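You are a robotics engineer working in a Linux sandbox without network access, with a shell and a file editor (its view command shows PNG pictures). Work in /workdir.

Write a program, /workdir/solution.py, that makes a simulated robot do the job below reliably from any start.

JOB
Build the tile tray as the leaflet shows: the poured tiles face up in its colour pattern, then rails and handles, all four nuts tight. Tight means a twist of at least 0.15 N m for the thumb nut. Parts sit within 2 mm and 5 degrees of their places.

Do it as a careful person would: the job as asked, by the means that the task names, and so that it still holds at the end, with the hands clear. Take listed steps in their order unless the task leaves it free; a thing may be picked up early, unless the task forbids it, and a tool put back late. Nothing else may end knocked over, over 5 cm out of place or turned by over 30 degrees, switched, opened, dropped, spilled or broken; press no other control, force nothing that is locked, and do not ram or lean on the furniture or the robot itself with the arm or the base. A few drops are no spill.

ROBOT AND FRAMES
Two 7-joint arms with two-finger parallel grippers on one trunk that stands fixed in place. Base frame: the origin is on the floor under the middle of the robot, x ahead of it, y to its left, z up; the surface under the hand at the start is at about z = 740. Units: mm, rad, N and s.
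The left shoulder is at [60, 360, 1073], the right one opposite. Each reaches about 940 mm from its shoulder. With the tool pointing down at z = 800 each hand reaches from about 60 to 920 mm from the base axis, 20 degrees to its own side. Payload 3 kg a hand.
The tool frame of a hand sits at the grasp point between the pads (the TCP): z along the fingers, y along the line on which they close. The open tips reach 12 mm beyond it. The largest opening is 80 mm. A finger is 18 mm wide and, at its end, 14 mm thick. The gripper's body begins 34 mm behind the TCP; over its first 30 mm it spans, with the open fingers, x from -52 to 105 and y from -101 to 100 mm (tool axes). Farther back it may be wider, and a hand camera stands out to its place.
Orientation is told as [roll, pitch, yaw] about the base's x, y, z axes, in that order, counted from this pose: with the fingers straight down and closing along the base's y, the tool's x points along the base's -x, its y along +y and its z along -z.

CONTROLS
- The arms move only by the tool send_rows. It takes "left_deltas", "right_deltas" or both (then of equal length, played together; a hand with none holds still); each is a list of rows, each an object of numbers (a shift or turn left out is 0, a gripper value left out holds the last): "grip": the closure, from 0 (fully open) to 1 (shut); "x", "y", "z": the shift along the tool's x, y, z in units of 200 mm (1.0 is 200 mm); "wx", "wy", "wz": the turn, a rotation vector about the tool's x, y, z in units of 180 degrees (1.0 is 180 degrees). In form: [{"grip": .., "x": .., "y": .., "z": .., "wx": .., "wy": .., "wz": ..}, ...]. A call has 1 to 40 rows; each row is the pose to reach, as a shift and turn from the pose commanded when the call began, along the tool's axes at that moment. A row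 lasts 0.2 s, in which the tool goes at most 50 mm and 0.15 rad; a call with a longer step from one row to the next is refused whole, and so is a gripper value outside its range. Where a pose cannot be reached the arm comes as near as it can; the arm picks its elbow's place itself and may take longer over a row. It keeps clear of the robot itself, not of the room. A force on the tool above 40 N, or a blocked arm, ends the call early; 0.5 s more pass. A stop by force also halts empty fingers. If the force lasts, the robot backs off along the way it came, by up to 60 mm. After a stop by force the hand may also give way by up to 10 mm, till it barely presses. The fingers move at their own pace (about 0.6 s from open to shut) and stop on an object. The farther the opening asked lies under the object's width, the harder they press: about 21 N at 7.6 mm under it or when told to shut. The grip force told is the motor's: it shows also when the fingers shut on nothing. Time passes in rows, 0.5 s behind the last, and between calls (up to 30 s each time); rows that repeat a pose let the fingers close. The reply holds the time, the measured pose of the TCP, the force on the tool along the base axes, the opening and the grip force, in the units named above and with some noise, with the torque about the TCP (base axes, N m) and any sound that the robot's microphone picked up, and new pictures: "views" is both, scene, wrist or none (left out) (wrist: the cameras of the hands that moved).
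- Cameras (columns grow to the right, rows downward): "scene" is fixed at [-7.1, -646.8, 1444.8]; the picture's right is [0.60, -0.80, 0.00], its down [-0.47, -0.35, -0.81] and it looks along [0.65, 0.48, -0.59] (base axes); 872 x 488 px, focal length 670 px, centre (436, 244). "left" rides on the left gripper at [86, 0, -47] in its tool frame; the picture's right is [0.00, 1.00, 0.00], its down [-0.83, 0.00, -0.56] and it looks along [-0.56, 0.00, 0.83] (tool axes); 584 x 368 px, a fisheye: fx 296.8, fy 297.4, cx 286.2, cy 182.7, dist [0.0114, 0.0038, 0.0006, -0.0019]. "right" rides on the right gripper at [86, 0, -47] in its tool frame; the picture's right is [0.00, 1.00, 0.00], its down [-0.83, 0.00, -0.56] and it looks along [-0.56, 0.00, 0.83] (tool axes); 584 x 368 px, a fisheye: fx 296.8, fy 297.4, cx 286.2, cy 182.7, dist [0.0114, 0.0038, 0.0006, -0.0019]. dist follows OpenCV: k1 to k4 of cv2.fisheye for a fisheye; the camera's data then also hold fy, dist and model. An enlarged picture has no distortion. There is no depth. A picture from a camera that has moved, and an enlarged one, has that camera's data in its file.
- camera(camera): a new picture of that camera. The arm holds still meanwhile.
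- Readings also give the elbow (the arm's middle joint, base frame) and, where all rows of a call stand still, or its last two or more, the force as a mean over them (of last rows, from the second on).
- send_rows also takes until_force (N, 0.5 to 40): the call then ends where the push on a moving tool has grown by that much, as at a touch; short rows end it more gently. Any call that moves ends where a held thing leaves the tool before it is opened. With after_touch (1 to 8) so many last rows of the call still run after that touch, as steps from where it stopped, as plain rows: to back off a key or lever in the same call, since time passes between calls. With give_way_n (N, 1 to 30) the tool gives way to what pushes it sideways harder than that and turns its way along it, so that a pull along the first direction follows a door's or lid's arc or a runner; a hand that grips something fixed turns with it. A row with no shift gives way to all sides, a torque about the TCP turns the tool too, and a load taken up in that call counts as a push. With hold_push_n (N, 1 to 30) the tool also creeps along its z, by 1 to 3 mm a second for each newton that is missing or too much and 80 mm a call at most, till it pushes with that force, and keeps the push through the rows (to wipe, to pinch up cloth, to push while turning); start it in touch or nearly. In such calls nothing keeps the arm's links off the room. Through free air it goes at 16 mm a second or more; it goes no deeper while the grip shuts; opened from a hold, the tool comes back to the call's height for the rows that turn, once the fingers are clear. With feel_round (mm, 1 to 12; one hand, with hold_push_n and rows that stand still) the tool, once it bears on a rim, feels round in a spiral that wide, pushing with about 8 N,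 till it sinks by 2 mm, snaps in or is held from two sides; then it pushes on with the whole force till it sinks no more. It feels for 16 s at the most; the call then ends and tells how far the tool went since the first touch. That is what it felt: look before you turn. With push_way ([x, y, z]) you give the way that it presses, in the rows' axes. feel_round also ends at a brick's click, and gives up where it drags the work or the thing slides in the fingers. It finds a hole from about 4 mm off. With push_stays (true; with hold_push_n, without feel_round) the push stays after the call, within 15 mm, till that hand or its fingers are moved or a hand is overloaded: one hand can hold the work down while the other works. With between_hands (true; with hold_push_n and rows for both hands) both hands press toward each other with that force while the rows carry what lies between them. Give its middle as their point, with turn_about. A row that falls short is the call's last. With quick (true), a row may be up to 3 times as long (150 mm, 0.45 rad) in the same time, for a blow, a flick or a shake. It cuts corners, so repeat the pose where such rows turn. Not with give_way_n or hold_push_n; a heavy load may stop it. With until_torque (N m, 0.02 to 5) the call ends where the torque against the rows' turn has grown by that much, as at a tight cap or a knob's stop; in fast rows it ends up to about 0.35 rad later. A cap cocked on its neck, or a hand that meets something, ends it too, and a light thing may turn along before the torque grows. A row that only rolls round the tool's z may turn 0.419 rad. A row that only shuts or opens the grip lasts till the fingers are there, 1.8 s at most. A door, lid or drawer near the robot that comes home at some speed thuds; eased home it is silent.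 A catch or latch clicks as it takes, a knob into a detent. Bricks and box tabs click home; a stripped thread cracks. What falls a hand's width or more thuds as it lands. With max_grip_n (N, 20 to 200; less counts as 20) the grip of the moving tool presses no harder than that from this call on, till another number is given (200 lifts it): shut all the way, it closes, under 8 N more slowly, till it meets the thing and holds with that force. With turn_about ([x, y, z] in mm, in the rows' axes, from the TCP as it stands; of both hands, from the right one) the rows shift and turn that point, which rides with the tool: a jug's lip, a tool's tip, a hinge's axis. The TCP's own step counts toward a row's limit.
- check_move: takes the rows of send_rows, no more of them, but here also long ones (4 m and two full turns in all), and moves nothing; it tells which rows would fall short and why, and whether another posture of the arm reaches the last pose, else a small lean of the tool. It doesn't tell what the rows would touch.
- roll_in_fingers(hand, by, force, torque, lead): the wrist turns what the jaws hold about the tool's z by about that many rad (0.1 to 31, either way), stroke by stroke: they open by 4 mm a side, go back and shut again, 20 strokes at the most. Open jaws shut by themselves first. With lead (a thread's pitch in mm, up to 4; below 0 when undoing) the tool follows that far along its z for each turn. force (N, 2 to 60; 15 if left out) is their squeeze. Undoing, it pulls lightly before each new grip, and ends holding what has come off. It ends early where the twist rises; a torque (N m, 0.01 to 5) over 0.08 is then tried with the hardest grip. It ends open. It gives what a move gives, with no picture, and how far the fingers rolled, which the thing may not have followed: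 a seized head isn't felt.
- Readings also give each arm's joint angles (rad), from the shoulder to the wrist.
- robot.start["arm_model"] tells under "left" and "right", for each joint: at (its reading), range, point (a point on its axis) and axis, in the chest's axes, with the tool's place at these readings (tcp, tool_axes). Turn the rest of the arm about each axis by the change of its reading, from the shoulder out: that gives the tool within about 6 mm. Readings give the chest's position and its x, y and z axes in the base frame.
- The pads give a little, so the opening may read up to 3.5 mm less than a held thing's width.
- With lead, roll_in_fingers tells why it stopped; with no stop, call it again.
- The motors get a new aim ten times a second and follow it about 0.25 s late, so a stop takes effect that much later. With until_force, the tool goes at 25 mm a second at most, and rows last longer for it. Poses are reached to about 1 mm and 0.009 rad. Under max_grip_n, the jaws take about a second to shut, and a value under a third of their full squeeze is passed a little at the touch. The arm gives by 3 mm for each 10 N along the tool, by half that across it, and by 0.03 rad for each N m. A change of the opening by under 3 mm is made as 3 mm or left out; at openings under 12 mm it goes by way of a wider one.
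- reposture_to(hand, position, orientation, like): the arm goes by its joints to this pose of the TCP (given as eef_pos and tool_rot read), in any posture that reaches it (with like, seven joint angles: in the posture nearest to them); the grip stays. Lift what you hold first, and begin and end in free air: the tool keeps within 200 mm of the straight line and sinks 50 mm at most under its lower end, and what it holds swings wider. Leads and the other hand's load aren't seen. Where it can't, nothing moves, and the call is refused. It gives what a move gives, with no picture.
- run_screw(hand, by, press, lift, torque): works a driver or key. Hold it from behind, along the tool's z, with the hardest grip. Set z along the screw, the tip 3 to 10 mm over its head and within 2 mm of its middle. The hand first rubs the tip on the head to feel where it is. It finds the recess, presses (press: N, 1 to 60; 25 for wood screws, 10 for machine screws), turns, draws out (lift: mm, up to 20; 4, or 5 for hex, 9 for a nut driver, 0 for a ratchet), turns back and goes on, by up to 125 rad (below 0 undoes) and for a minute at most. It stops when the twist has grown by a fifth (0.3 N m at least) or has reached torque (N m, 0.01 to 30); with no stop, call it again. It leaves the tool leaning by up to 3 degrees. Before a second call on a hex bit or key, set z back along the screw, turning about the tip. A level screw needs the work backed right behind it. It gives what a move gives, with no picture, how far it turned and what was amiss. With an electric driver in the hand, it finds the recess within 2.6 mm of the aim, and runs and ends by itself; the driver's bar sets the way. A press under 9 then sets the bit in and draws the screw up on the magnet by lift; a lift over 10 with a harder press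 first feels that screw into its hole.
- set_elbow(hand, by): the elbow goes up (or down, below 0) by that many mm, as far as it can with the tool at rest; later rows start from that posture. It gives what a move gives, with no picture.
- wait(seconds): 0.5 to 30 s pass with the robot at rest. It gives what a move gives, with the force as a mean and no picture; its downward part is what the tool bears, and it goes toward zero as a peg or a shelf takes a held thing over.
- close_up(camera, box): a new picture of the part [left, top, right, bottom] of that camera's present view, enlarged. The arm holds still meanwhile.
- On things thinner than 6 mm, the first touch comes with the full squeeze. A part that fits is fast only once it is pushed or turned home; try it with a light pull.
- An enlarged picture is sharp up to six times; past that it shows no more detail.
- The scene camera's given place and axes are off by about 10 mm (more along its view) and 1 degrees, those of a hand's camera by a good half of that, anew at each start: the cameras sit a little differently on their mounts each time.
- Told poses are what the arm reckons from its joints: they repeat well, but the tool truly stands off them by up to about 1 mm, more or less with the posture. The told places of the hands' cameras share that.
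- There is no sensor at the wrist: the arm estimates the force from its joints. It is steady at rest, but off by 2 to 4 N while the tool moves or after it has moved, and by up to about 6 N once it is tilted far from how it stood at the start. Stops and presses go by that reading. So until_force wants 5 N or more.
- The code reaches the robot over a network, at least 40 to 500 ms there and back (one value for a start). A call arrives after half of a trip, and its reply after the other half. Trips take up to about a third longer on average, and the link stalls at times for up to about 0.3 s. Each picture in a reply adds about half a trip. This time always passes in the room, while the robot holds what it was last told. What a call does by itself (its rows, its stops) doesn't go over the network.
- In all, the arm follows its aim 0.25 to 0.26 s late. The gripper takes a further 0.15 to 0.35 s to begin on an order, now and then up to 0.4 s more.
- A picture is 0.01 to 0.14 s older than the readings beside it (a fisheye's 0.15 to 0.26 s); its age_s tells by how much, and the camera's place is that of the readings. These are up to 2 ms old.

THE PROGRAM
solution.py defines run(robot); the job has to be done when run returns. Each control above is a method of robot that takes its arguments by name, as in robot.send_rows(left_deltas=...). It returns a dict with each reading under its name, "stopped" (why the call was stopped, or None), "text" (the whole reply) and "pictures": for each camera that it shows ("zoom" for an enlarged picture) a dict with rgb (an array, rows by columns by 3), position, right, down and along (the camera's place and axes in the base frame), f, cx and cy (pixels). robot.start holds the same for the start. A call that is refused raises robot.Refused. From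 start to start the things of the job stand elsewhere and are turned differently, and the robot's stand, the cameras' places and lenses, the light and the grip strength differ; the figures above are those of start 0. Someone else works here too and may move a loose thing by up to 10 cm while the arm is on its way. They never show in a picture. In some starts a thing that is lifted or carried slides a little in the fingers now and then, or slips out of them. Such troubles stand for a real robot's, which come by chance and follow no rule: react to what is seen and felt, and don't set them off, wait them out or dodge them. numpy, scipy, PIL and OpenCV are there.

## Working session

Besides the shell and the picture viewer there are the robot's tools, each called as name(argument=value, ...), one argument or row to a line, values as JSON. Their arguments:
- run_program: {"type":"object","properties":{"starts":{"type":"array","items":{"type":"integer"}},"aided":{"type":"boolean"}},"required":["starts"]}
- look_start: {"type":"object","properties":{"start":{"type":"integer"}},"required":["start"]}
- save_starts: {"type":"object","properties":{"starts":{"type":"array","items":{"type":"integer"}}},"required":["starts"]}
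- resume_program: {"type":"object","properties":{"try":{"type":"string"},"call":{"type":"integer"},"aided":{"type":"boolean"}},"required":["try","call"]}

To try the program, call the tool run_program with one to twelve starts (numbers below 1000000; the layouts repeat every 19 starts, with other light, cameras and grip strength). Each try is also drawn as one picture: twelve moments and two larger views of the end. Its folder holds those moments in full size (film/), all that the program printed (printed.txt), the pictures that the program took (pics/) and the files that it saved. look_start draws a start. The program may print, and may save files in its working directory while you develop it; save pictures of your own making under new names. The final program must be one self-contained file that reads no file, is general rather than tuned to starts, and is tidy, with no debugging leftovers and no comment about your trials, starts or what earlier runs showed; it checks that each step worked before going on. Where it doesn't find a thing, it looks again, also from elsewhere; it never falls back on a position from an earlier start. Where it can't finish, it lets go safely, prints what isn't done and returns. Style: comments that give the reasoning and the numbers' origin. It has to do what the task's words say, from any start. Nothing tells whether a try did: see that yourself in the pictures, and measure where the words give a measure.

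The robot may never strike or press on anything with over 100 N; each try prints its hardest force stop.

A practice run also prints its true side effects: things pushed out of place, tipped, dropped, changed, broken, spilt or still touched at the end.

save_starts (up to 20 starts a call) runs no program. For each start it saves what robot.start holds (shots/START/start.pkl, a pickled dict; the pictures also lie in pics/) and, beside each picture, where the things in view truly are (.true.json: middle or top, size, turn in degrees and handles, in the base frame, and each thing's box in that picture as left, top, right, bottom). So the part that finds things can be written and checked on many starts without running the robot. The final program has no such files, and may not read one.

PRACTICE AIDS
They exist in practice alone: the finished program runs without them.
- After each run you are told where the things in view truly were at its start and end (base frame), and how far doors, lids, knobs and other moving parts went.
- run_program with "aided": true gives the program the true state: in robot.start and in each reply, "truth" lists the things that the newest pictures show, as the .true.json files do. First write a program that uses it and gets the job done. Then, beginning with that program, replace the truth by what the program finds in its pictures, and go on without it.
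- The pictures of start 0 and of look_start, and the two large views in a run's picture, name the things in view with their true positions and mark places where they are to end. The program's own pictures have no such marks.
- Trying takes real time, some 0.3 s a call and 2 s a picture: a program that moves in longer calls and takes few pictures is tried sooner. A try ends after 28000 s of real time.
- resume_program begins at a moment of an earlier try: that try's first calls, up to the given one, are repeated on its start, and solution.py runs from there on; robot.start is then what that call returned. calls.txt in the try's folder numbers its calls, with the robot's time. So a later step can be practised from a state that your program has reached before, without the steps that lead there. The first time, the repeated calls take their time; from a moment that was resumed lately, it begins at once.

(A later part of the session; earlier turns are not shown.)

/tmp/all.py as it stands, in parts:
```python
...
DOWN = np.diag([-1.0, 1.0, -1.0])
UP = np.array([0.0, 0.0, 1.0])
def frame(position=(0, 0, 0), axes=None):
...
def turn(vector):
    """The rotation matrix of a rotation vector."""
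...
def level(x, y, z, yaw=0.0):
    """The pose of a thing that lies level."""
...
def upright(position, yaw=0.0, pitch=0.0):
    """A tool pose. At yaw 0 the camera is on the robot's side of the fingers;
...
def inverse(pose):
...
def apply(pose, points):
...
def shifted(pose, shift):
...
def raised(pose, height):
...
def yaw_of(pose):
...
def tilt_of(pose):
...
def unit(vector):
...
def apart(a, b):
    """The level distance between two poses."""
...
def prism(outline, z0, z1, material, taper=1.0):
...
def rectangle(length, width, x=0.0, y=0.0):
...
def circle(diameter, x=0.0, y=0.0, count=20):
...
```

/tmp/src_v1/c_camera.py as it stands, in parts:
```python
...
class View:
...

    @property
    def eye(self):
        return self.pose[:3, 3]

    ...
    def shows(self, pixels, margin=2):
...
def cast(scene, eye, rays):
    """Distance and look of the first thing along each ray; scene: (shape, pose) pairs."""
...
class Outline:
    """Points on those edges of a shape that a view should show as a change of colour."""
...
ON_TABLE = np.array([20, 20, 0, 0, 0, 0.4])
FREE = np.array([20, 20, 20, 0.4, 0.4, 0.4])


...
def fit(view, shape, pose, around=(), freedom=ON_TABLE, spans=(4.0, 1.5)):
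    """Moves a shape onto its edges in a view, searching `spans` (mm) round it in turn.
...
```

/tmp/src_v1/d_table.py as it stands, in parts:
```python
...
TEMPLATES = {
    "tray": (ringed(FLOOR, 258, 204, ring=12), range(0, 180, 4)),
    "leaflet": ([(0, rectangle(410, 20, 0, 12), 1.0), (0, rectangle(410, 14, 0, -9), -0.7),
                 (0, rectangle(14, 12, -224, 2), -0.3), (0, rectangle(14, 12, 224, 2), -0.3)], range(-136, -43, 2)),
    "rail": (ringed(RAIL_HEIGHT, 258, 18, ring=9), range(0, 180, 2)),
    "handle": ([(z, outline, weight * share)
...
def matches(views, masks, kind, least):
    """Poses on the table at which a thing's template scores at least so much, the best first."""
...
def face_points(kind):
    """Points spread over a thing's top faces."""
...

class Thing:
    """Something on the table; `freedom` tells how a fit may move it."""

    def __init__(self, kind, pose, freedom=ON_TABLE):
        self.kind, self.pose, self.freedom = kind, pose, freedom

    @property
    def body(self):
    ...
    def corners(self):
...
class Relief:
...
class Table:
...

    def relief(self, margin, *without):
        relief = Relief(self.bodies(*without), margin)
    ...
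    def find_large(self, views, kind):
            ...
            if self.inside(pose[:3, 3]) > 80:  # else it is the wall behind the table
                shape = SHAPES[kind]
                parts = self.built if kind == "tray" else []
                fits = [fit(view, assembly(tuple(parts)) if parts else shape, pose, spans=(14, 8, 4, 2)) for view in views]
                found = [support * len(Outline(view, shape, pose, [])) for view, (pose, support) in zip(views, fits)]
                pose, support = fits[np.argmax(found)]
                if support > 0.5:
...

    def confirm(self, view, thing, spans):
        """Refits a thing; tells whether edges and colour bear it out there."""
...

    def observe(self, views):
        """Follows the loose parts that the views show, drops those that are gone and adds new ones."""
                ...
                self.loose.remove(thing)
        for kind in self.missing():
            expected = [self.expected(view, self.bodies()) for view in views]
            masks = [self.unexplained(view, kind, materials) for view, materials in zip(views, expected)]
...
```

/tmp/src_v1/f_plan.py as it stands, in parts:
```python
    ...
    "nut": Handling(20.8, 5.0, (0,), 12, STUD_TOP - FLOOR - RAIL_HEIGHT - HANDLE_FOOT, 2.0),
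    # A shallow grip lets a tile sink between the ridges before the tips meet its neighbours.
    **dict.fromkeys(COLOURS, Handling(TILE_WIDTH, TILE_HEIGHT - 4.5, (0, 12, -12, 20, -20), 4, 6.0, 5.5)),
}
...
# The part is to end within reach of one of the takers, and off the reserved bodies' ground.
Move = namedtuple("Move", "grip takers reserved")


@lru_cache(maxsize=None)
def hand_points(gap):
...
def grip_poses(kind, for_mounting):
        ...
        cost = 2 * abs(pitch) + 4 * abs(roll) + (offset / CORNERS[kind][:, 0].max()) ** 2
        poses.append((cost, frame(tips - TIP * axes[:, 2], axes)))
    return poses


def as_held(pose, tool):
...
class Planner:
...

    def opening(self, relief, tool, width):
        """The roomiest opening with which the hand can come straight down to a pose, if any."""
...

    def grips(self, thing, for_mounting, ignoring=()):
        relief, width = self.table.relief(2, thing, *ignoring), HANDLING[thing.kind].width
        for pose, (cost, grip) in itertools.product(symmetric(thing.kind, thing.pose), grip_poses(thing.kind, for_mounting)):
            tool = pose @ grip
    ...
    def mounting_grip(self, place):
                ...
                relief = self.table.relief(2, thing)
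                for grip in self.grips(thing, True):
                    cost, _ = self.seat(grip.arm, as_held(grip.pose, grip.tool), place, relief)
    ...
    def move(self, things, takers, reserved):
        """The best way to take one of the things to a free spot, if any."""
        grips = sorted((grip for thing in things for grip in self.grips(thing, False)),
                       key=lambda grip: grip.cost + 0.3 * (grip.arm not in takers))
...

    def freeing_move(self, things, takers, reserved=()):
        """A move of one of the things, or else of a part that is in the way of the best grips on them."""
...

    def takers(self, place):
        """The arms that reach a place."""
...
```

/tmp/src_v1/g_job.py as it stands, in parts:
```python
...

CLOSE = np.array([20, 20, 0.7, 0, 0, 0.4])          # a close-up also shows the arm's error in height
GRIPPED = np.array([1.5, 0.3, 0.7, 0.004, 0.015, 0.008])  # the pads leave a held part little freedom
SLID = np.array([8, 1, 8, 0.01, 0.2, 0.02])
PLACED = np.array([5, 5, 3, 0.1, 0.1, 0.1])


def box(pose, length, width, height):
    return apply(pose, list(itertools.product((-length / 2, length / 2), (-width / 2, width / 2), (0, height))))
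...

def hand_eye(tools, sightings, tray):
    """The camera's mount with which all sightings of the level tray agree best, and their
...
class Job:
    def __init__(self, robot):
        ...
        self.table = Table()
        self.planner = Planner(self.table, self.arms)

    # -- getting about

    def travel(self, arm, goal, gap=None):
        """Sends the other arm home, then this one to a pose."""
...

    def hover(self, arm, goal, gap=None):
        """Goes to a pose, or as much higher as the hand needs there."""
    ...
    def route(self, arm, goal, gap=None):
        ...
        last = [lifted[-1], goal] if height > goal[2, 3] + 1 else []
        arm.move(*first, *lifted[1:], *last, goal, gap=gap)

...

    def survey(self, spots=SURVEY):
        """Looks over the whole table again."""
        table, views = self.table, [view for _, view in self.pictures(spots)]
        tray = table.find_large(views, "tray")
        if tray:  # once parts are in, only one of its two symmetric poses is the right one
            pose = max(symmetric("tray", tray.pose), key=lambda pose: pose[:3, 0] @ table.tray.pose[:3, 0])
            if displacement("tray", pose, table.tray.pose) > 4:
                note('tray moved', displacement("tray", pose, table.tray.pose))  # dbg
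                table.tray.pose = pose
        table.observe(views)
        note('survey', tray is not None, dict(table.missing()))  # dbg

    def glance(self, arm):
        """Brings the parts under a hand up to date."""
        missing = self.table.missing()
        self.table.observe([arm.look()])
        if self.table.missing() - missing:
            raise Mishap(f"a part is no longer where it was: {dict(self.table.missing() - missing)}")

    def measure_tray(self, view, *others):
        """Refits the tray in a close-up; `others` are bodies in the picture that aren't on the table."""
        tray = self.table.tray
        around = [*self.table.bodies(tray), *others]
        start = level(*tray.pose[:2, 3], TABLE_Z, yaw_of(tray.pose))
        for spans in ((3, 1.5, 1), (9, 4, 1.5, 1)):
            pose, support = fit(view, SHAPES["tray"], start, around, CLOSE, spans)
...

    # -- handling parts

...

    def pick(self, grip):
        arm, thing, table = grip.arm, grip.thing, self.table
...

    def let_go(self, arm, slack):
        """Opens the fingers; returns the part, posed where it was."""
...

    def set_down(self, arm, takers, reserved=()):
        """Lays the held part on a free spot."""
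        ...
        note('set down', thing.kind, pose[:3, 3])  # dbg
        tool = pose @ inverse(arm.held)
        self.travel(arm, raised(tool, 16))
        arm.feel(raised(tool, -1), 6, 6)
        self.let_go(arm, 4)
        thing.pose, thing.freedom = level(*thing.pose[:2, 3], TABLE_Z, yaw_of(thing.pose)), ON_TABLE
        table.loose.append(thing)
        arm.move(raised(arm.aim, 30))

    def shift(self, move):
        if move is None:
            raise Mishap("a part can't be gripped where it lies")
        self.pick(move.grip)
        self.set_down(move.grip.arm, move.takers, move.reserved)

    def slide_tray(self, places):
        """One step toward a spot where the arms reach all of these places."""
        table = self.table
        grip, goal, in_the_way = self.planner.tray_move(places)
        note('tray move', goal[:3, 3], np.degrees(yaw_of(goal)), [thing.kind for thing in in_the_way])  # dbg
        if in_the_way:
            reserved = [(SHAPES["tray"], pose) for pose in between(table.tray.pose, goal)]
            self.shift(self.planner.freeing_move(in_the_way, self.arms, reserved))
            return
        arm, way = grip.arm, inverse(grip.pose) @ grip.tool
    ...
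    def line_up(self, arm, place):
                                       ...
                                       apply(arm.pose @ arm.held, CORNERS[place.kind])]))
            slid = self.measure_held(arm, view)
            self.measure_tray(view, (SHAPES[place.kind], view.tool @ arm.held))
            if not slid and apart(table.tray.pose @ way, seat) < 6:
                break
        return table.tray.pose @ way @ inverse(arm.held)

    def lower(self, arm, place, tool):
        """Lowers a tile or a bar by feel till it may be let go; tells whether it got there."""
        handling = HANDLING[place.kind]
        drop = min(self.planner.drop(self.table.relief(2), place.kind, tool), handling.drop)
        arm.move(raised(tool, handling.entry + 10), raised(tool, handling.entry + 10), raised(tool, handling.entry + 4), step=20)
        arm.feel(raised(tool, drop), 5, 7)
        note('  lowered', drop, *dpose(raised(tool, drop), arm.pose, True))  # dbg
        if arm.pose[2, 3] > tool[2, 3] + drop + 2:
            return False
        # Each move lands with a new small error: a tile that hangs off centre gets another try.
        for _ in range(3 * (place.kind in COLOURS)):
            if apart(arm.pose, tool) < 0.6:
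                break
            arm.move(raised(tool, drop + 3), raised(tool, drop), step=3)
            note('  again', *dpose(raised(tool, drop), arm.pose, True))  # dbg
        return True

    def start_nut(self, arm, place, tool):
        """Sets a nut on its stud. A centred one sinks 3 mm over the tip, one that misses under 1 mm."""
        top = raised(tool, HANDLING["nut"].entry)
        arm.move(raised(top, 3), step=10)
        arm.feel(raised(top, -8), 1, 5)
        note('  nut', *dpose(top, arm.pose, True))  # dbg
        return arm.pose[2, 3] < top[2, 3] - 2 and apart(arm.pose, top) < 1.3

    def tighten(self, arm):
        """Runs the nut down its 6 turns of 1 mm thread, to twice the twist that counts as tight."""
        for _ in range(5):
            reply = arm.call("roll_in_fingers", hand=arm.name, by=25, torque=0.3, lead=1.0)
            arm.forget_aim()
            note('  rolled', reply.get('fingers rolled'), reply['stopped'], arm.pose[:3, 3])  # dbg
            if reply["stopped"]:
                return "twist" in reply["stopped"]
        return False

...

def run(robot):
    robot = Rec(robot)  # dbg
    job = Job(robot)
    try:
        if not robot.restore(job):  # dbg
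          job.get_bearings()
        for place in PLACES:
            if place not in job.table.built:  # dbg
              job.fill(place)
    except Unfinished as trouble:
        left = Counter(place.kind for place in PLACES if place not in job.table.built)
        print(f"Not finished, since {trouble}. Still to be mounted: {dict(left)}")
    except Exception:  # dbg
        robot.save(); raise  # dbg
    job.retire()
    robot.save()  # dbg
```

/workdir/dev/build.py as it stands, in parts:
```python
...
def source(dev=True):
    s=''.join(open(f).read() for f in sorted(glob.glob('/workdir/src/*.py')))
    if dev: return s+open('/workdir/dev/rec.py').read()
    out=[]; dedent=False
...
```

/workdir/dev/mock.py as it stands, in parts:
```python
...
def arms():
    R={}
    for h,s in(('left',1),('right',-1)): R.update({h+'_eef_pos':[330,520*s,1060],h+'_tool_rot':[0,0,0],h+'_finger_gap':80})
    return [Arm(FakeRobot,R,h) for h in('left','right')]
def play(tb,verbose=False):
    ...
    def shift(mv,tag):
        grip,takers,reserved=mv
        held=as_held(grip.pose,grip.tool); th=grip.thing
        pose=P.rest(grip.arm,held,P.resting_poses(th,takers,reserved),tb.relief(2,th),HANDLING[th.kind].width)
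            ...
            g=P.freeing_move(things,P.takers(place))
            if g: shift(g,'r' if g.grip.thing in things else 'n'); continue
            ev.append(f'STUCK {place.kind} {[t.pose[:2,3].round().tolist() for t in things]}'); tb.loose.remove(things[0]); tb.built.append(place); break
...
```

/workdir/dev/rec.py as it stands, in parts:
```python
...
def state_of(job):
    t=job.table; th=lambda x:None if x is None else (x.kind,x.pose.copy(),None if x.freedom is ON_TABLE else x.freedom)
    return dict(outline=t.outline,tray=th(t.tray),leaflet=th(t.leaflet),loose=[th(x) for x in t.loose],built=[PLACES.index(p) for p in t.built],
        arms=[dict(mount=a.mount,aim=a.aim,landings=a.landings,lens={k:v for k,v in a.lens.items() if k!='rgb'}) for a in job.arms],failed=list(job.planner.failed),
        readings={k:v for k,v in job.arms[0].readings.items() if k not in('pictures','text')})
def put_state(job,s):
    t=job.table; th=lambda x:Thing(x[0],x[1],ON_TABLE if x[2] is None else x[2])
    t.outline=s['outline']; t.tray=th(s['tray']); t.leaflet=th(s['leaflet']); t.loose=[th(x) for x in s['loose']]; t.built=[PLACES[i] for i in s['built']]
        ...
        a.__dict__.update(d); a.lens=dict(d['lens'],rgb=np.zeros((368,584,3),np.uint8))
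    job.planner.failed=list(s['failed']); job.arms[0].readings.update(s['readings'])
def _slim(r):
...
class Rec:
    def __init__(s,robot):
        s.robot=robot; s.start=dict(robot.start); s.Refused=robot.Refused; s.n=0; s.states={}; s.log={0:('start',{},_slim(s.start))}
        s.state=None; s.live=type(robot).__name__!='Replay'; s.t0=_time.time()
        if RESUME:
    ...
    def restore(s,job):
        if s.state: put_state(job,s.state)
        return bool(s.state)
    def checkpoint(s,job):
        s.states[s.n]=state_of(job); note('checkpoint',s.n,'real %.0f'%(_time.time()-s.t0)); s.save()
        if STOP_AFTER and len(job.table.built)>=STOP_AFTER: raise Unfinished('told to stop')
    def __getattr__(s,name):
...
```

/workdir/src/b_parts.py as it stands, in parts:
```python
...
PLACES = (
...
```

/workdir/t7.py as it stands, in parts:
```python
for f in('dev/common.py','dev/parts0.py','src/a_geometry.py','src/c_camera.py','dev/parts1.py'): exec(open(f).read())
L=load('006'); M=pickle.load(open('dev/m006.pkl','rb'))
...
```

```bash
cd /workdir && python3 - <<'E'
def sub(f,a,b,n=1):
    s=open(f).read(); assert s.count(a)>=1,(f,a); assert n==0 or s.count(a)==n,(f,a,s.count(a)); open(f,'w').write(s.replace(a,b))
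def between(f,a,b,new):
    s=open(f).read(); i=s.index(a); j=s.index(b,i) if b else len(s); open(f,'w').write(s[:i]+new+s[j:])
# ---- camera
f='src/c_camera.py'
sub(f,"""FREE = np.array([20, 20, 20, 0.4, 0.4, 0.4])
""","""CLOSE = np.array([20, 20, 0.7, 0, 0, 0.4])     # a close-up also shows the arm's error in height
ON_TOP = np.array([20, 20, 8, 0.15, 0.15, 0.4])  # a part that lies on other things
FREE = np.array([20, 20, 20, 0.4, 0.4, 0.4])
""")
# ---- table
f='src/d_table.py'
sub(f,"""    def relief(self, margin, *without):""","""    def assembly(self, *without):
        \"\"\"The tray with what is mounted on it, as one shape.\"\"\"
        return assembly(tuple(place for place in self.built if place not in without))

    def relief(self, margin, *without):""")
between(f,"                shape = SHAPES[kind]\n","                pose, support = fits[np.argmax","""                shape = self.assembly() if kind == "tray" else SHAPES[kind]
                fits = [fit(view, shape, pose, spans=(14, 8, 4, 2)) for view in views]
                found = [support * len(Outline(view, shape, pose, [])) for view, (pose, support) in zip(views, fits)]
""")
between(f,"    def confirm(self, view, thing, spans):","    def observe","""    def confirm(self, view, thing, spans, freedom=ON_TABLE):
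        \"\"\"Refits a thing; tells whether edges and colour bear it out there.\"\"\"
        around = self.bodies(thing)
        pose, support = fit(view, *thing.body, around, ON_TOP if thing.on_top else freedom, spans)
        shown, likeness = self.sight(view, Thing(thing.kind, pose), around)
        note('    confirm', thing.kind, pose[:3, 3], tilt_of(pose), support, shown, likeness) if thing.on_top else 0  # dbg
        # A nut's flanks mirror the table and teal is close to its green: their outlines are faint.
        # On the tray's many colours it takes more likeness to be sure.
        if (shown < 0.3 or likeness < (0.65 if thing.on_top else 0.4)
                or support < {"nut": 0.25, "teal": 0.4}.get(thing.kind, 0.55)):
            return False
        thing.pose = pose
        return True

""")
between(f,"        for kind in self.missing():\n            expected",None,'''        self.discover(views)

    def discover(self, views):
        for kind in self.missing():
            expected = [self.expected(view, self.bodies()) for view in views]
            masks = [self.unexplained(view, kind, materials) for view, materials in zip(views, expected)]
            for pose in matches(views, masks, kind, 0.35):
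                if kind in self.missing() and not self.add(views, Thing(kind, pose), (9, 4, 2)) and len(views) == 1:
                    any(self.add(views, thing, (14, 7, 3, 2)) for thing in self.lifted(views[0], Thing(kind, pose)))

    def lifted(self, view, thing):
        """A match assumes the table's height. These lie on the same line of sight, on top of other things."""
        relief, top = self.relief(0), apply(thing.pose, UP * TEMPLATES[thing.kind][0][0][0])
        for height in range(6, 45, 6):
            pose = shifted(thing.pose, (view.eye - top) * height / (view.eye - top)[2])
            ground = relief.under(apply(pose, face_points(thing.kind))) - TABLE_Z
            if np.percentile(ground, 40) - 3 < height < ground.max() + 3:
                yield Thing(thing.kind, pose, on_top=True)

    def add(self, views, thing, spans):
        """Takes up a matched thing if a fit bears it out and it is none of the known ones."""
        view = self.best_view(views, thing)
        if view is None or not self.confirm(view, thing, spans):
            return False
        rays = unit(apply(thing.pose, face_points(thing.kind)) - view.eye)
        alike = [body for body in self.bodies() if body[0] is SHAPES[thing.kind]]
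        if np.isfinite(cast(alike, view.eye, rays)[0]).mean() < 0.4:
            self.loose.append(thing)
        return True
''')
between(f,'class Thing:','    @property\n    def body','''class Thing:
    """Something that lies level on the table, or else `on_top` of other things."""

    def __init__(self, kind, pose, on_top=False):
        self.kind, self.pose, self.on_top = kind, pose, on_top

''')
# ---- planner
f='src/f_plan.py'
sub(f,"""    # A shallow grip lets a tile sink between the ridges before the tips meet its neighbours.
    **dict.fromkeys(COLOURS, Handling(TILE_WIDTH, TILE_HEIGHT - 4.5, (0, 12, -12, 20, -20), 4, 6.0, 5.5)),""",
"""    # The tips can't pass a tile's neighbours, so it falls the last 7 mm between the ridges' chamfers.
    **dict.fromkeys(COLOURS, Handling(TILE_WIDTH, 2.2, (0, 12, -12, 20, -20), 4, 6.0, 7.2)),""")
sub(f,"""Move = namedtuple("Move", "grip takers reserved")
""","""Move = namedtuple("Move", "grip takers reserved")
# The shut fingertips press on the thing's top at `tool` and slide it by `shift`.
Drag = namedtuple("Drag", "cost arm thing tool shift")
""")
sub(f,"""        poses.append((cost, frame(tips - TIP * axes[:, 2], axes)))
    return poses""","""        poses.append((cost, frame(tips - TIP * axes[:, 2], axes)))
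    if not for_mounting:  # a shallow grip, as for a tile that has fallen between the ridges
        poses.append((2.0, frame(UP * (CORNERS[kind][:, 2].max() - 2.2 + TIP), DOWN)))
    return poses""")
between(f,"    def grips(self","        for pose, (cost, grip)","""    def grips(self, thing, for_mounting, relief):
        width = HANDLING[thing.kind].width
""")
sub(f,"for grip in self.grips(thing, True):","for grip in self.grips(thing, True, relief):")
sub(f,"""        grips = sorted((grip for thing in things for grip in self.grips(thing, False)),""",
"""        grips = sorted((grip for thing in things for grip in self.grips(thing, False, self.table.relief(2, thing))),""")
between(f,"    def freeing_move","    def takers",'''    def fingertip(self, thing, shift, relief):
        """The best way to slide a thing with the shut fingertips, which may lean as far as reach needs, if any."""
        point, options = apply(thing.pose, UP * CORNERS[thing.kind][:, 2].max()), []
        for arm, lean, yaw in itertools.product(self.arms, np.arange(0, 0.8, 0.15), np.arange(16) * np.pi / 8):
            outward = unit((point - arm.shoulder) * (1, 1, 0))
            axes = turn(np.cross(outward, UP) * lean) @ turn((0, 0, yaw)) @ DOWN
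            tips = np.insert(rectangle(18, 28), 2, TIP, 1) @ axes.T
            tool = frame(point - tips[tips[:, 2] < tips[:, 2].min() + 0.3].mean(0), axes)
            cost = 2 * lean + self.strain(arm, tool) + self.strain(arm, shifted(tool, shift))
            way = np.linspace(0, 1, 9)[:, None, None] * shift
            if cost < np.inf and relief.clearance(apply(tool, hand_points(0)) + way) > 0:
                options.append(Drag(cost, arm, thing, tool, shift))
        return min(options, key=lambda drag: drag.cost, default=None)

    def drag(self, thing):
        """A way to slide a thing over the bare table to where it can be gripped, or at least nearer, if any."""
        relief, options = self.table.relief(2, thing), []

        def reach(pose):
            return min(max(arm.spare_reach(pose[:3, 3]) for arm in self.arms), 40)

        for angle in np.arange(16) * np.pi / 8:
            for distance in range(10, 130, 10):
                shift = distance * np.array([np.cos(angle), np.sin(angle), 0])
                goal = Thing(thing.kind, shifted(thing.pose, shift))
                if relief.clearance(goal.points) < -1.5 or self.table.inside(goal.points).min() < 10:
                    break
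                if distance % 30 == 0:
                    gain = reach(goal.pose) - reach(thing.pose)
                    cost = min((grip.cost for grip in self.grips(goal, False, relief)), default=np.inf)
                    if cost < np.inf or gain > 15:
                        options.append((min(cost, 6 - gain / 50) + distance / 150, shift))
        drags = (self.fingertip(thing, shift, relief) for _, shift in sorted(options, key=lambda option: option[0]))
        return next(filter(None, drags), None)

    def freeing_move(self, things, takers, reserved=()):
        """A move of one of the things, or else of a part that is in the way of the best grips on them,
        or else a drag, or else a move of any neighbour."""
        return (self.move(things, takers, reserved)
                or self.clearing_move(self.hindrances(things), reserved)
                or next(filter(None, map(self.drag, things)), None)
                or self.clearing_move(self.neighbours(things), reserved))

    def hindrances(self, things):
        """For each of the best grips on the things: its spot, and the loose parts that are in its way."""
        relief = self.table.relief(2, *self.table.loose)
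        grips = [grip for thing in things for grip in self.grips(thing, False, relief)]
        for grip in sorted(grips, key=lambda grip: grip.cost)[:6]:
            hand = apply(grip.tool, hand_points(round(HANDLING[grip.thing.kind].width + 2 * SLACKS[-1])))
            yield grip.tool, [other for other in self.table.loose
                              if other is not grip.thing and Relief([other.body], 2).clearance(hand) <= 0]

    def neighbours(self, things):
        for thing in things:
            yield thing.pose, [other for other in self.table.loose if other is not thing
                               and np.linalg.norm(other.points - thing.pose[:3, 3], axis=1).min() < 130]

    def clearing_move(self, cases, reserved):
        """A move that takes one of some parts away from a spot, for the first of the cases that has one."""
        for spot, parts in cases:
            ground = [prism(circle(280), 0, 5, "robot")], level(*spot[:2, 3], TABLE_Z)
            if move := self.move(parts, self.arms, [*reserved, ground]):
                return move
        return None

''')
# ---- job
f='src/g_job.py'
between(f,"CLOSE = np.array","def box(","""# The freedom of further fits, as in ON_TABLE.
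PICKED = np.array([6, 0.3, 0.4, 0.004, 0.006, 0.008])     # in the fingers, and still on its ground
GRIPPED = np.array([0.7, 0.3, 0.5, 0.004, 0.012, 0.008])  # the pads leave a held part little freedom,
SLID = np.array([2, 0.5, 8, 0.006, 0.08, 0.012])          # unless it slides, which it does downwards
STUD = np.array([1, 1, 0, 0, 0, 0])
MOUNTED = np.array([5, 5, 4, 0.08, 0.08, 0.08])


def visible(kind, freedom):
    \"\"\"A nut's outline hardly shows a turn, nor a bar's one about its length.\"\"\"
    return freedom * {"nut": (1, 1, 1, 0, 0, 0), "rail": (1, 1, 1, 0.1, 1, 1), "handle": (1, 1, 1, 0.1, 1, 1)}.get(kind, 1)


""")
sub(f,"""        self.planner = Planner(self.table, self.arms)
""","""        self.planner = Planner(self.table, self.arms)
        self.tight = set()       # the places of the nuts that have taken the full twist
        self.mended = Counter()  # how often each place's part has been corrected
""")
between(f,"    def travel(","    def hover",'''    def park(self, arm, gap=None):
        self.route(arm, arm.home, gap)
        if arm.swing > 0.3:
            arm.straighten()

    def travel(self, arm, goal, gap=None):
        """Sends the other arm home, then this one to a pose."""
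        for other in self.arms:
            if other is not arm and apart(other.aim, other.home) > 20:
                self.park(other)
        if arm.swing > 0.9:
            self.park(arm)
        self.route(arm, goal, gap)

''')
sub(f,"""        arm.move(*first, *lifted[1:], *last, goal, gap=gap)""","""        # A handle that slips out at over 0.2 m/s would land on its side, and a rail or nut may too.
        gently = arm.thing and arm.thing.kind not in COLOURS
        arm.move(*first, *lifted[1:], *last, goal, step=25 if gently else 45, gap=gap)""")
between(f,"    def survey(","    def glance",'''    def survey(self, spots=SURVEY):
        """Looks over the whole table again."""
        table, views = self.table, [view for _, view in self.pictures(spots)]
        tray = table.find_large(views, "tray")
        if tray:  # once parts are in, only one of its two symmetric poses is the right one
            pose = nearest("tray", tray.pose, table.tray.pose)
            if displacement("tray", pose, table.tray.pose) > 4:
                note('tray moved', displacement("tray", pose, table.tray.pose))  # dbg
                table.tray.pose = pose
        table.observe(views)
        for view in views:  # the views disagree on where a part lies that has fallen on other things
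            table.discover([view])
        note('survey', tray is not None, dict(table.missing()))  # dbg

    def search(self, kind):
        """Looks for a kind of part from ever other sides: at the tray from close by, then all over the table."""
        table = self.table
        for arm, swing in itertools.product(self.arms, (-0.7, 0.7)):
            if table.missing()[kind]:
                self.hover(arm, arm.vantage(table.tray.pose[:3, 3], 270, swing, 0.35), 14)
                table.observe([arm.zoom(box(table.tray.pose, 420, 370, 0))])
        if table.missing()[kind]:
            self.survey(SEARCH)

''')
between(f,"    def measure_tray","    # -- handling parts",'''    def measure_tray(self, view, *others, without=None):
        """Refits the tray, with what is on it, in a close-up; `others` are bodies that aren't on the table."""
        table, tray = self.table, self.table.tray
        around = [*table.bodies(tray, *table.built), *others]
        start = level(*tray.pose[:2, 3], TABLE_Z, yaw_of(tray.pose))
        pose, support = fit(view, table.assembly(without), start, around, CLOSE, (4, 2, 1))
        if support < 0.6:
            pose, support = max((pose, support), fit(view, table.assembly(without), start, around, CLOSE, (16, 8, 4, 2, 1)),
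                                key=lambda result: result[1])
        note('  tray', support, pose[:3, 3], np.degrees(yaw_of(pose)), 'moved', displacement("tray", pose, tray.pose))  # dbg
        if support < 0.36:
            raise Mishap("the tray isn't where it was")
        tray.pose = pose

    def measure_stud(self, view, *others):
        """The parts on the tray have up to 0.8 mm of play: the stud nearest to the camera has the last word."""
        tray = self.table.tray
        stud = min((tray.pose @ stud for stud in STUDS), key=lambda stud: np.linalg.norm(stud[:3, 3] - view.eye))
        around = [(SHAPES["tray"][:-8], tray.pose), *self.table.bodies(tray), *others]
        pose, support = fit(view, stud_shape(), stud, around, STUD, (1.5, 1, 0.7))
        note('  stud', support, (pose - stud)[:2, 3])  # dbg
        if support > 0.6:
            tray.pose = shifted(tray.pose, (pose - stud)[:3, 3])

    def measure_held(self, arm, view):
        """Refits the part in the fingers; tells whether it has slid."""
        kind, before, around = arm.thing.kind, view.tool @ arm.held, self.table.bodies()
        pose, support = fit(view, SHAPES[kind], before, around, visible(kind, GRIPPED), (1.5, 1))
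        other, other_support = fit(view, SHAPES[kind], before, around, visible(kind, SLID), (7, 3, 1.5, 1))
        note('  held', support, *dpose(before, pose), 'loose', other_support, *dpose(before, other))  # dbg
        if max(support, other_support) < 0.25:
            raise Mishap("the part doesn't show in the fingers")
        # Fits of a part that stays put repeat to 0.2 mm.
        stayed = np.linalg.norm((pose - before)[:3, 3]) < 0.6
        if other_support > support + (0.08 if stayed else -0.02):
            pose = other
        arm.held = inverse(view.tool) @ pose
        return displacement(kind, before, pose) > 2.2

''')
sub(f,"""def hand_eye(""","""def nearest(kind, pose, other):
    \"\"\"Of a thing's symmetric poses the one that is turned most like another pose.\"\"\"
    return max(symmetric(kind, pose), key=lambda pose: pose[:3, 0] @ other[:3, 0])


def hand_eye(""")
between(f,"    def pick(self, grip):","    def let_go",'''    def approach(self, arm, thing, tool):
        """Hovers over a tool pose at a loose part and measures the part from close by."""
        table, before, is_bar = self.table, thing.pose, HANDLING[thing.kind].symmetry == 2
        self.planner.trying = tool
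        self.hover(arm, raised(tool, 110 if is_bar else 75), OPEN)
        self.glance(arm)
        if thing not in table.loose or apart(thing.pose, before) > 15:
            raise Mishap("the part has been moved")
        view = arm.zoom(thing.corners + (0 if is_bar else 0.4) * (thing.corners - thing.corners.mean(0)))
        found = table.confirm(view, thing, (3, 1.5, 1), CLOSE)
        note('  part', found, thing.pose[:3, 3], np.degrees(yaw_of(thing.pose)), 'moved', (thing.pose - before)[:3, 3])  # dbg
        if not found:
            table.loose.remove(thing)
            raise Mishap("the part doesn't show clearly from close by")

    def held_view(self, arm):
        return arm.zoom(box(arm.pose @ arm.held, *(CORNERS[arm.thing.kind].max(0) * (2, 2, 1) + (16, 16, 0))))

    def pick(self, grip):
        arm, thing, table = grip.arm, grip.thing, self.table
        width, way = HANDLING[thing.kind].width, inverse(grip.pose) @ grip.tool
        note('pick', thing.kind, arm.name, thing.pose[:3, 3], 'cost', grip.cost, 'lean', np.degrees(np.arccos(-way[2, 2])), 'swing', arm.swing)  # dbg
        self.approach(arm, thing, grip.tool)
        pose = nearest(thing.kind, thing.pose, grip.pose)
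        tool = pose @ way
        opening = self.planner.opening(table.relief(1, thing), tool, width)
        if opening is None:
            raise Mishap("there is no room for the fingers")
        arm.held = as_held(pose, self.close_on(arm, tool, opening, width))
        arm.thing = thing
        table.loose.remove(thing)
        table.in_hand.append(thing)
        view = self.held_view(arm)
        pose, support = fit(view, *thing.body, table.bodies(), visible(thing.kind, PICKED), (6, 3, 1.5, 1))
        note('  picked', support, *dpose(thing.pose, pose))  # dbg
        if support > 0.3:
            arm.held = inverse(view.tool) @ pose
        arm.move(raised(tool, 35), raised(tool, 35), step=15)
        self.measure_held(arm, self.held_view(arm))

    def push(self, drag):
        """Slides a part with the fingertips. Sunk 3.5 mm into its give, the arm presses with about 8 N."""
        arm = drag.arm
        self.planner.trying = drag.tool
        arm.set_gap(0)
        arm.move(raised(drag.tool, 10), step=30)
        if not arm.feel(raised(drag.tool, -7), 2, 6) or abs((arm.pose - drag.tool)[2, 3]) > 3.5:
            raise Mishap("the fingertips didn't meet the part's top")
        pressed = raised(arm.aim, -3.5)
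        stopped = arm.send([pressed, pressed, shifted(pressed, drag.shift)], 8)
        drag.thing.pose = shifted(drag.thing.pose, (arm.pose - pressed)[:3, 3] * (0.95, 0.95, 0))
        arm.forget_aim()
        arm.move(raised(arm.aim, 80), step=25)
        arm.set_gap(OPEN)
        if stopped:
            raise Mishap(stopped)

''')
sub(f,"""        tool = pose @ inverse(arm.held)
        self.travel(arm, raised(tool, 16))
        arm.feel(raised(tool, -1), 6, 6)
        self.let_go(arm, 4)
        thing.pose, thing.freedom = level(*thing.pose[:2, 3], TABLE_Z, yaw_of(thing.pose)), ON_TABLE
""","""        tool = planner.trying = pose @ inverse(arm.held)
        self.travel(arm, raised(tool, 20))
        arm.feel(raised(tool, -1), 6, 6)
        self.let_go(arm, 4)
        thing.pose, thing.on_top = level(*thing.pose[:2, 3], TABLE_Z, yaw_of(thing.pose)), False
""")
between(f,"    def shift(self, move):","    def slide_tray",'''    def shift(self, move):
        """Carries out a Move or a Drag."""
        if move is None:
            raise Mishap("a part can't be gripped where it lies")
        if isinstance(move, Drag):
            note('drag', move.thing.kind, move.arm.name, move.thing.pose[:3, 3], move.shift, 'cost', move.cost)  # dbg
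            before = move.thing.pose
            self.approach(move.arm, move.thing, move.tool)
            self.push(move._replace(tool=shifted(move.tool, (move.thing.pose - before)[:3, 3])))
            self.glance(move.arm)
        else:
            self.pick(move.grip)
            self.set_down(move.grip.arm, move.takers, move.reserved)

''')
between(f,"            slid = self.measure_held(arm, view)","def run(robot)",'''            slid = self.measure_held(arm, view)
            held = SHAPES[place.kind], view.tool @ arm.held
            self.measure_tray(view, held)
            if place.kind not in COLOURS:
                self.measure_stud(view, held)
            if not slid and apart(table.tray.pose @ way, seat) < 6:
                break
        return table.tray.pose @ way @ inverse(arm.held)

    def lower(self, arm, place, tool):
        """Lowers a tile or a bar by feel till it may be let go; tells whether it got there."""
        handling = HANDLING[place.kind]
        drop = min(self.planner.drop(self.table.relief(2), place.kind, tool), handling.drop)
        arm.move(raised(tool, handling.entry + 10), raised(tool, handling.entry + 10), raised(tool, handling.entry + 5), step=20)
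        # A bar's end that misses its stud hardly pushes back: it tips in the fingers, which only a picture shows.
        for height in sorted({max(handling.entry - 12, drop), drop}, reverse=True):
            arm.feel(raised(tool, height), 5, 7)
            note('  lowered', height, *dpose(raised(tool, height), arm.pose, True))  # dbg
            if arm.pose[2, 3] > tool[2, 3] + height + 2:
                return False
            # Each move lands with a new small error: a tile that hangs off centre gets another try.
            for _ in range(3 * (place.kind in COLOURS)):
                if apart(arm.pose, tool) < 0.6:
                    break
                arm.move(raised(tool, height + 3), raised(tool, height), step=3)
                note('  again', *dpose(raised(tool, height), arm.pose, True))  # dbg
            if self.measure_held(arm, self.held_view(arm)):
                return False
        return True

    def start_nut(self, arm, place, tool):
        """Sets a nut on its stud. A centred one sinks 3 mm over the tip, one that misses under 1 mm."""
        top = raised(tool, HANDLING["nut"].entry)
        arm.move(raised(top, 3), step=10)
        arm.feel(raised(top, -8), 1, 5)
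        note('  nut', *dpose(top, arm.pose, True))  # dbg
        return arm.pose[2, 3] < top[2, 3] - 2 and apart(arm.pose, top) < 1.3

    def tighten(self, arm, place):
        """Runs a nut down its 6 turns of 1 mm thread, to twice the twist that counts as tight."""
        for _ in range(4):
            reply = arm.call("roll_in_fingers", hand=arm.name, by=25, torque=0.3, lead=1.0)
            arm.forget_aim()
            note('  rolled', reply.get('fingers rolled'), reply['stopped'], arm.pose[:3, 3])  # dbg
            if reply["stopped"]:
                if "twist" in reply["stopped"]:
                    self.tight.add(place)
                break
        arm.set_gap(NUT_WIDTH + 12)

    def mount(self, grip, place):
        arm = grip.arm
        self.pick(grip)
        for _ in range(4):
            tool = self.line_up(arm, place)
            if (self.start_nut if place.kind == "nut" else self.lower)(arm, place, tool):
                break
            arm.move(raised(tool, HANDLING[place.kind].entry + 14), step=10)
        else:
            raise Mishap("the part won't go into its place")
        self.take_off(arm)
        self.table.built.append(place)
        if place.kind == "nut":
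            self.tighten(arm, place)
        else:
            arm.set_gap(HANDLING[place.kind].width + 8)
        arm.move(raised(arm.aim, 25), step=25)

    # -- checking

    def inspect(self, place):
        """Looks at a mounted part, each time from another side if the reach allows, and at a bar
        across its length, where a raised end shows. Returns its pose, or None if it isn't there."""
        table, kind = self.table, place.kind
        seat, size = table.tray.pose @ place.pose, CORNERS[kind].max(0) * (2, 2, 1)
        is_bar = HANDLING[kind].symmetry == 2
        poses = [upright(apply(pose, UP * (130 if is_bar else 85)), yaw_of(pose) + np.pi / 2)
                 for pose in symmetric(kind, seat)]
        arm, pose = min(itertools.product(self.arms, poses), key=lambda option: self.planner.effort(*option))
        self.planner.trying = pose
        self.hover(arm, pose, OPEN)
        view = arm.zoom(box(seat, *(size + (90, 90, 0))))
        self.measure_tray(view, (SHAPES[kind], seat), without=place)
        seat, around = table.tray.pose @ place.pose, table.bodies(place)
        fits = [fit(view, SHAPES[kind], seat, around, visible(kind, MOUNTED * wide), spans)
                for wide, spans in ((1, (3, 1.5, 1)), (2, (16, 8, 4, 2, 1)))]
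        pose, support = fits[int(fits[1][1] > fits[0][1] + 0.05)]
        likeness = table.sight(view, Thing(kind, pose), around)[1]
        note('  seated', support, likeness, displacement(kind, seat, pose), *dpose(seat, pose), fits[1][1])  # dbg
        return pose if support > 0.4 and likeness > 0.5 else None

    def is_seated(self, place, pose):
        """A seated part's corners are measured up to 2.5 mm off their places; one that hangs
        on a ridge has a corner 6 mm up, and a bar on a stud's top 13 mm or more."""
        seat = self.table.tray.pose @ place.pose
        if pose is None:
            return False
        if place.kind == "nut":
            return apart(pose, seat) < 3 and (pose - seat)[2, 3] < 2.5
        return displacement(place.kind, seat, pose) < 3.8

    def check(self, place):
        """Tells whether a mounted part is as it should be; if not, takes one step to mend that."""
        table, planner = self.table, self.planner
        pose = self.inspect(place)
        if not self.is_seated(place, pose):  # a second look, before good work is undone
            planner.failed.append(planner.trying)
            pose = self.inspect(place)
        if self.is_seated(place, pose) and (place.kind != "nut" or place in self.tight):
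            return True
        self.mended[place] += 1
        print('mending', PLACES.index(place), place.kind)  # dbg
        seat, thing = table.tray.pose @ place.pose, Thing(place.kind, pose, on_top=True)
        if pose is not None and place.kind == "nut" and apart(pose, seat) < 3:
            if self.mended[place] > 4:
                raise Unfinished("a nut won't run down its stud")
            self.tight.discard(place)
            grip = min(planner.grips(thing, True, table.relief(2, place)), key=lambda grip: grip.cost, default=None)
            if grip is None:
                raise Mishap("the nut can't be gripped on its stud")
            self.travel(grip.arm, raised(grip.tool, 40))
            self.close_on(grip.arm, grip.tool, grip.opening, NUT_WIDTH)
            self.tighten(grip.arm, place)
            grip.arm.move(raised(grip.arm.aim, 25), step=25)
            return False
        if pose is not None and self.may_nudge(place, pose):
            shift = (seat - pose)[:3, 3] * (1, 1, 0)
            if drag := planner.fingertip(thing, shift + 1.5 * unit(shift), table.relief(1, place)):
                self.hover(drag.arm, raised(drag.tool, 30))
                self.push(drag)
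                return False
        table.built.remove(place)
        self.tight.discard(place)
        if pose is None:
            raise Mishap("the part isn't in its place")
        table.loose.append(thing)
        return False

    def may_nudge(self, place, pose):
        """Whether a tile lies so near to its pocket that it will fall in when slid toward it."""
        seat = self.table.tray.pose @ place.pose
        return (place.kind in COLOURS and self.mended[place] <= 4
                and displacement(place.kind, seat, nearest(place.kind, pose, seat)) < 14)

    # -- the order of work

    def advance(self, place):
        """One step toward filling a place; tells whether it is done."""
        table, planner = self.table, self.planner
        if place in table.built:
            return self.check(place)
        things = [thing for thing in table.loose if thing.kind == place.kind]
        seat = table.tray.pose @ place.pose
        fallen_in = [thing for thing in things if self.may_nudge(place, thing.pose)
                     or self.is_seated(place, nearest(place.kind, thing.pose, seat))]
        on_tray = [thing for thing in table.loose if thing.on_top]
        open_places = [other for other in PLACES if other not in table.built]
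        if fallen_in:
            table.loose.remove(fallen_in[0])
            table.built.append(place)
        elif on_tray:
            self.shift(planner.freeing_move(on_tray, planner.takers(place)))
        elif not things:
            self.search(place.kind)
            if not any(thing.kind == place.kind for thing in table.loose):
                raise Mishap(f"no {place.kind} part is to be seen")
        elif not planner.workable(open_places):
            self.slide_tray(open_places)
        elif grip := planner.mounting_grip(place):
            self.mount(grip, place)
        else:
            self.shift(planner.freeing_move(things, planner.takers(place)))
        return False

    def recover(self):
        """Frees the hands and looks at everything anew."""
        lost = None
        for arm in self.arms:
            arm.call("wait", seconds=0.5)
            arm.forget_aim()
            if arm.thing and abs(arm.gap - HANDLING[arm.thing.kind].width + 1) < 4:
                arm.move(raised(arm.aim, 35), step=15)
                self.set_down(arm, self.arms)
                continue
            if arm.thing:
                lost = self.take_off(arm).kind
            elif arm.readings[arm.name + "_grip_force"] > 5 and arm.gap > 3:
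                arm.set_gap(arm.gap + 8)
            if arm.aim[2, 3] < TABLE_Z + 120:
                arm.move(raised(arm.aim, 60), step=20)
        self.survey()
        if lost:  # it may lie on the tray, in the way of the next part
            self.search(lost)

    def fill(self, place):
        note('=== PLACE', PLACES.index(place), place.kind)  # dbg
        trouble, mishaps = None, 0
        for _ in range(40):
            try:
                if trouble:
                    self.recover()
                    trouble = None
                self.planner.trying = None
                self.arms[0].robot.checkpoint(self)  # dbg
                if self.advance(place):
                    return
            except Mishap as mishap:
                trouble, mishaps = mishap, mishaps + 1
                print('mishap at', PLACES.index(place), place.kind, str(mishap)[:70])  # dbg
                note('!!! MISHAP', mishap)  # dbg
                if self.planner.trying is not None:
                    self.planner.failed.append(self.planner.trying)
                if mishaps > 8:
                    break
        raise Unfinished(trouble or "no way was found to bring the next part to its place")

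    def retire(self):
        """Lays down what is still held and takes both hands away."""
        for arm in self.arms:
            for _ in range(3):
                try:
                    if arm.thing:
                        self.set_down(arm, self.arms)
                    self.park(arm)
                    break
                except (Mishap, Unfinished) as trouble:
                    print(f"The {arm.name} hand couldn't be put away: {trouble}")
                    self.planner.failed.append(self.planner.trying if self.planner.trying is not None else arm.aim)


''')
between(f,"    def let_go(","    def set_down",'''    def take_off(self, arm):
        """Books that a hand no longer carries its part; returns the part, posed where it was."""
        thing, arm.thing = arm.thing, None
        thing.pose = arm.pose @ arm.held
        self.table.in_hand.remove(thing)
        return thing

''')
sub(f,"""        self.let_go(arm, 4)
        thing.pose""","""        self.take_off(arm)
        arm.set_gap(width + 8)
        thing.pose""")
between(f,"def run(robot)",None,'''def run(robot):
    robot = Rec(robot)  # dbg
    job, places = Job(robot), list(PLACES)
    try:
        if not robot.restore(job):  # dbg
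          job.get_bearings()
        places = places[max(len(job.table.built) - 1, 0) + robot.done:] if job.table.built else places  # dbg
        while places:
            robot.done = 0; robot.place = places[0]  # dbg
            job.fill(places[0])
            places.pop(0)
    except Unfinished as trouble:
        print(f"Not finished, since {trouble}. Still to be mounted: {dict(Counter(place.kind for place in places))}")
    except Exception:  # dbg
        robot.save(); raise  # dbg
    job.retire()
    robot.save()  # dbg
''')
f='src/f_plan.py'
sub(f,"""    def opening(self""","""    def effort(self, arm, tool):
        \"\"\"The cost of going to a tool pose from where the arm is.\"\"\"
        change = arm.coordinates(tool) - arm.coordinates(arm.aim)
        return self.strain(arm, tool) + np.linalg.norm(change[:3]) / 1000 + abs(change[5]) / 10

    def opening(self""")
# ---- recorder
f='dev/rec.py'
sub(f,"(x.kind,x.pose.copy(),None if x.freedom is ON_TABLE else x.freedom)","(x.kind,x.pose.copy(),x.on_top)")
sub(f,"Thing(x[0],x[1],ON_TABLE if x[2] is None else x[2])","Thing(x[0],x[1],x[2] is True)")
sub(f,"failed=list(job.planner.failed),","failed=list(job.planner.failed),tight=[PLACES.index(p) for p in job.tight],place=PLACES.index(job.arms[0].robot.place),")
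sub(f,"job.planner.failed=list(s['failed']);","job.planner.failed=list(s['failed']); job.tight={PLACES[i] for i in s.get('tight',[])};")
sub(f,"s.state=None; s.live","s.done=0; s.place=PLACES[0]; s.state=None; s.live")
sub(f,"        if s.state: put_state(job,s.state)","        if s.state: put_state(job,s.state); s.done=int(s.state.get('place',len(job.table.built)) not in s.state['built'])")
sub(f,"if STOP_AFTER and len(job.table.built)>=STOP_AFTER:","if STOP_AFTER and PLACES.index(s.place)>=STOP_AFTER:")
f='dev/mock.py'
sub(f,"[330,520*s,1060]","[640,540*s,1070]")
sub(f,"""        grip,takers,reserved=mv
""","""        if isinstance(mv,Drag):
            ev.append(f'DRAG{mv.thing.kind[:3]}{mv.arm.name[0].upper()}{mv.shift[:2].round().astype(int).tolist()}/{np.degrees(np.arccos(-mv.tool[2,2])):.0f}'); mv.thing.pose=shifted(mv.thing.pose,mv.shift*0.95); return
        grip,takers,reserved=mv
""")
sub(f,"'r' if g.grip.thing in things else 'n'","'r' if isinstance(g,Drag) or g.grip.thing in things else 'n'")
E
python3 dev/build.py && python3 dev/mock.py 2 16 17
```

```text
2 8s b:nutL dragR[-45, 20]0[0.0] r:oraL/11 r:purL/21 DRAGteaR[-23, -55]/34 r:teaR/11 r:oraL/29 r:nutR
16 9s b:raiR b:raiR dragL[-79, -102]0[0.0] r:purL/11 DRAGteaL[-83, 34]/26
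17 10s b:magL dragR[-55, -11]0[0.0] STUCK purple [[917.0, 300.0]] r:oraL/21[1.6] r:hanR r:nutR
```

```bash
cd /workdir && cat > /tmp/d1.py <<'E'
import sys; sys.path.insert(0,'/workdir/dev')
from mock import *
tb=table_of(131); P=Planner(tb,arms()); t=[t for t in tb.loose if t.pose[0,3]>910][0]
print(t.pose, tb.inside(t.points).min(), tb.outline.tolist()); print(P.drag(t))
E
python3 /tmp/d1.py
```

```text
[[  0.91  -0.4    0.   916.68]
 [  0.4    0.91   0.   299.51]
 [  0.     0.     1.   740.  ]
 [  0.     0.     0.     1.  ]] 235.05812112184503 [[1184.0, 707.0], [1181.0, 728.0], [530.0, 728.0], [458.0, 725.0], [455.0, 698.0], [455.0, -478.0], [458.0, -562.0], [461.0, -568.0], [1034.0, -571.0], [1142.0, -571.0], [1175.0, -568.0], [1178.0, -559.0], [1184.0, 563.0]]
None
```

```bash
cd /workdir && cat >> /tmp/d1.py <<'E'
rel=tb.relief(2,t); sh=np.array([-30.,0,0]); print(rel.clearance(Thing(t.kind,shifted(t.pose,sh)).points), P.fingertip(t,sh,rel))
arm=P.arms[0]; point=apply(t.pose,UP*8.4)
for lean in (0.15,0.3,0.45):
  for yaw in (0,-np.pi/4,-np.pi/2,-3*np.pi/4,np.pi):
    outward = unit((point - arm.shoulder) * (1, 1, 0))
    axes = turn(np.cross(outward, UP) * lean) @ turn((0, 0, yaw)) @ DOWN
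    tips = np.insert(rectangle(18, 28), 2, TIP, 1) @ axes.T
    tool = frame(point - tips[tips[:, 2] < tips[:, 2].min() + 0.3].mean(0), axes)
    pts=apply(tool,hand_points(0)); c=pts[:,2]-rel.under(pts)
    print(lean,round(yaw,2),round(arm.spare_reach(tool[:3,3],tool[:3,2])),P.strain(arm,tool),c.min().round(),pts[c.argmin()])
E
python3 /tmp/d1.py | tail -16
```

```text
0.20000000000004547 None
0.15 0 -38 inf 8.0 [916.69 313.81 748.25]
0.15 -0.79 -45 inf 8.0 [916.47 299.3  748.37]
0.15 -1.57 -43 inf 8.0 [916.39 308.51 748.26]
0.15 -2.36 -46 inf -117.0 [965.42 187.58 800.43]
0.15 3.14 -38 inf 8.0 [916.69 313.81 748.25]
0.3 0 -14 inf -108.0 [965.76 188.63 810.97]
0.3 -0.79 -19 inf 8.0 [916.47 299.3  748.34]
0.3 -1.57 -18 inf 8.0 [916.39 299.51 748.31]
0.3 -2.36 -19 inf -92.0 [957.03 188.17 808.29]
0.3 3.14 -14 inf -82.0 [952.38 188.59 806.84]
0.45 0 7 0.8229895537044684 -79.0 [955.8  189.34 818.75]
0.45 -0.79 2 inf 7.0 [819.43 358.17 747.3 ]
0.45 -1.57 4 inf 7.0 [816.26 333.17 746.62]
0.45 -2.36 2 inf -66.0 [947.56 188.84 814.8 ]
0.45 3.14 7 1.4932348414941385 -57.0 [943.18 189.24 812.68]
```

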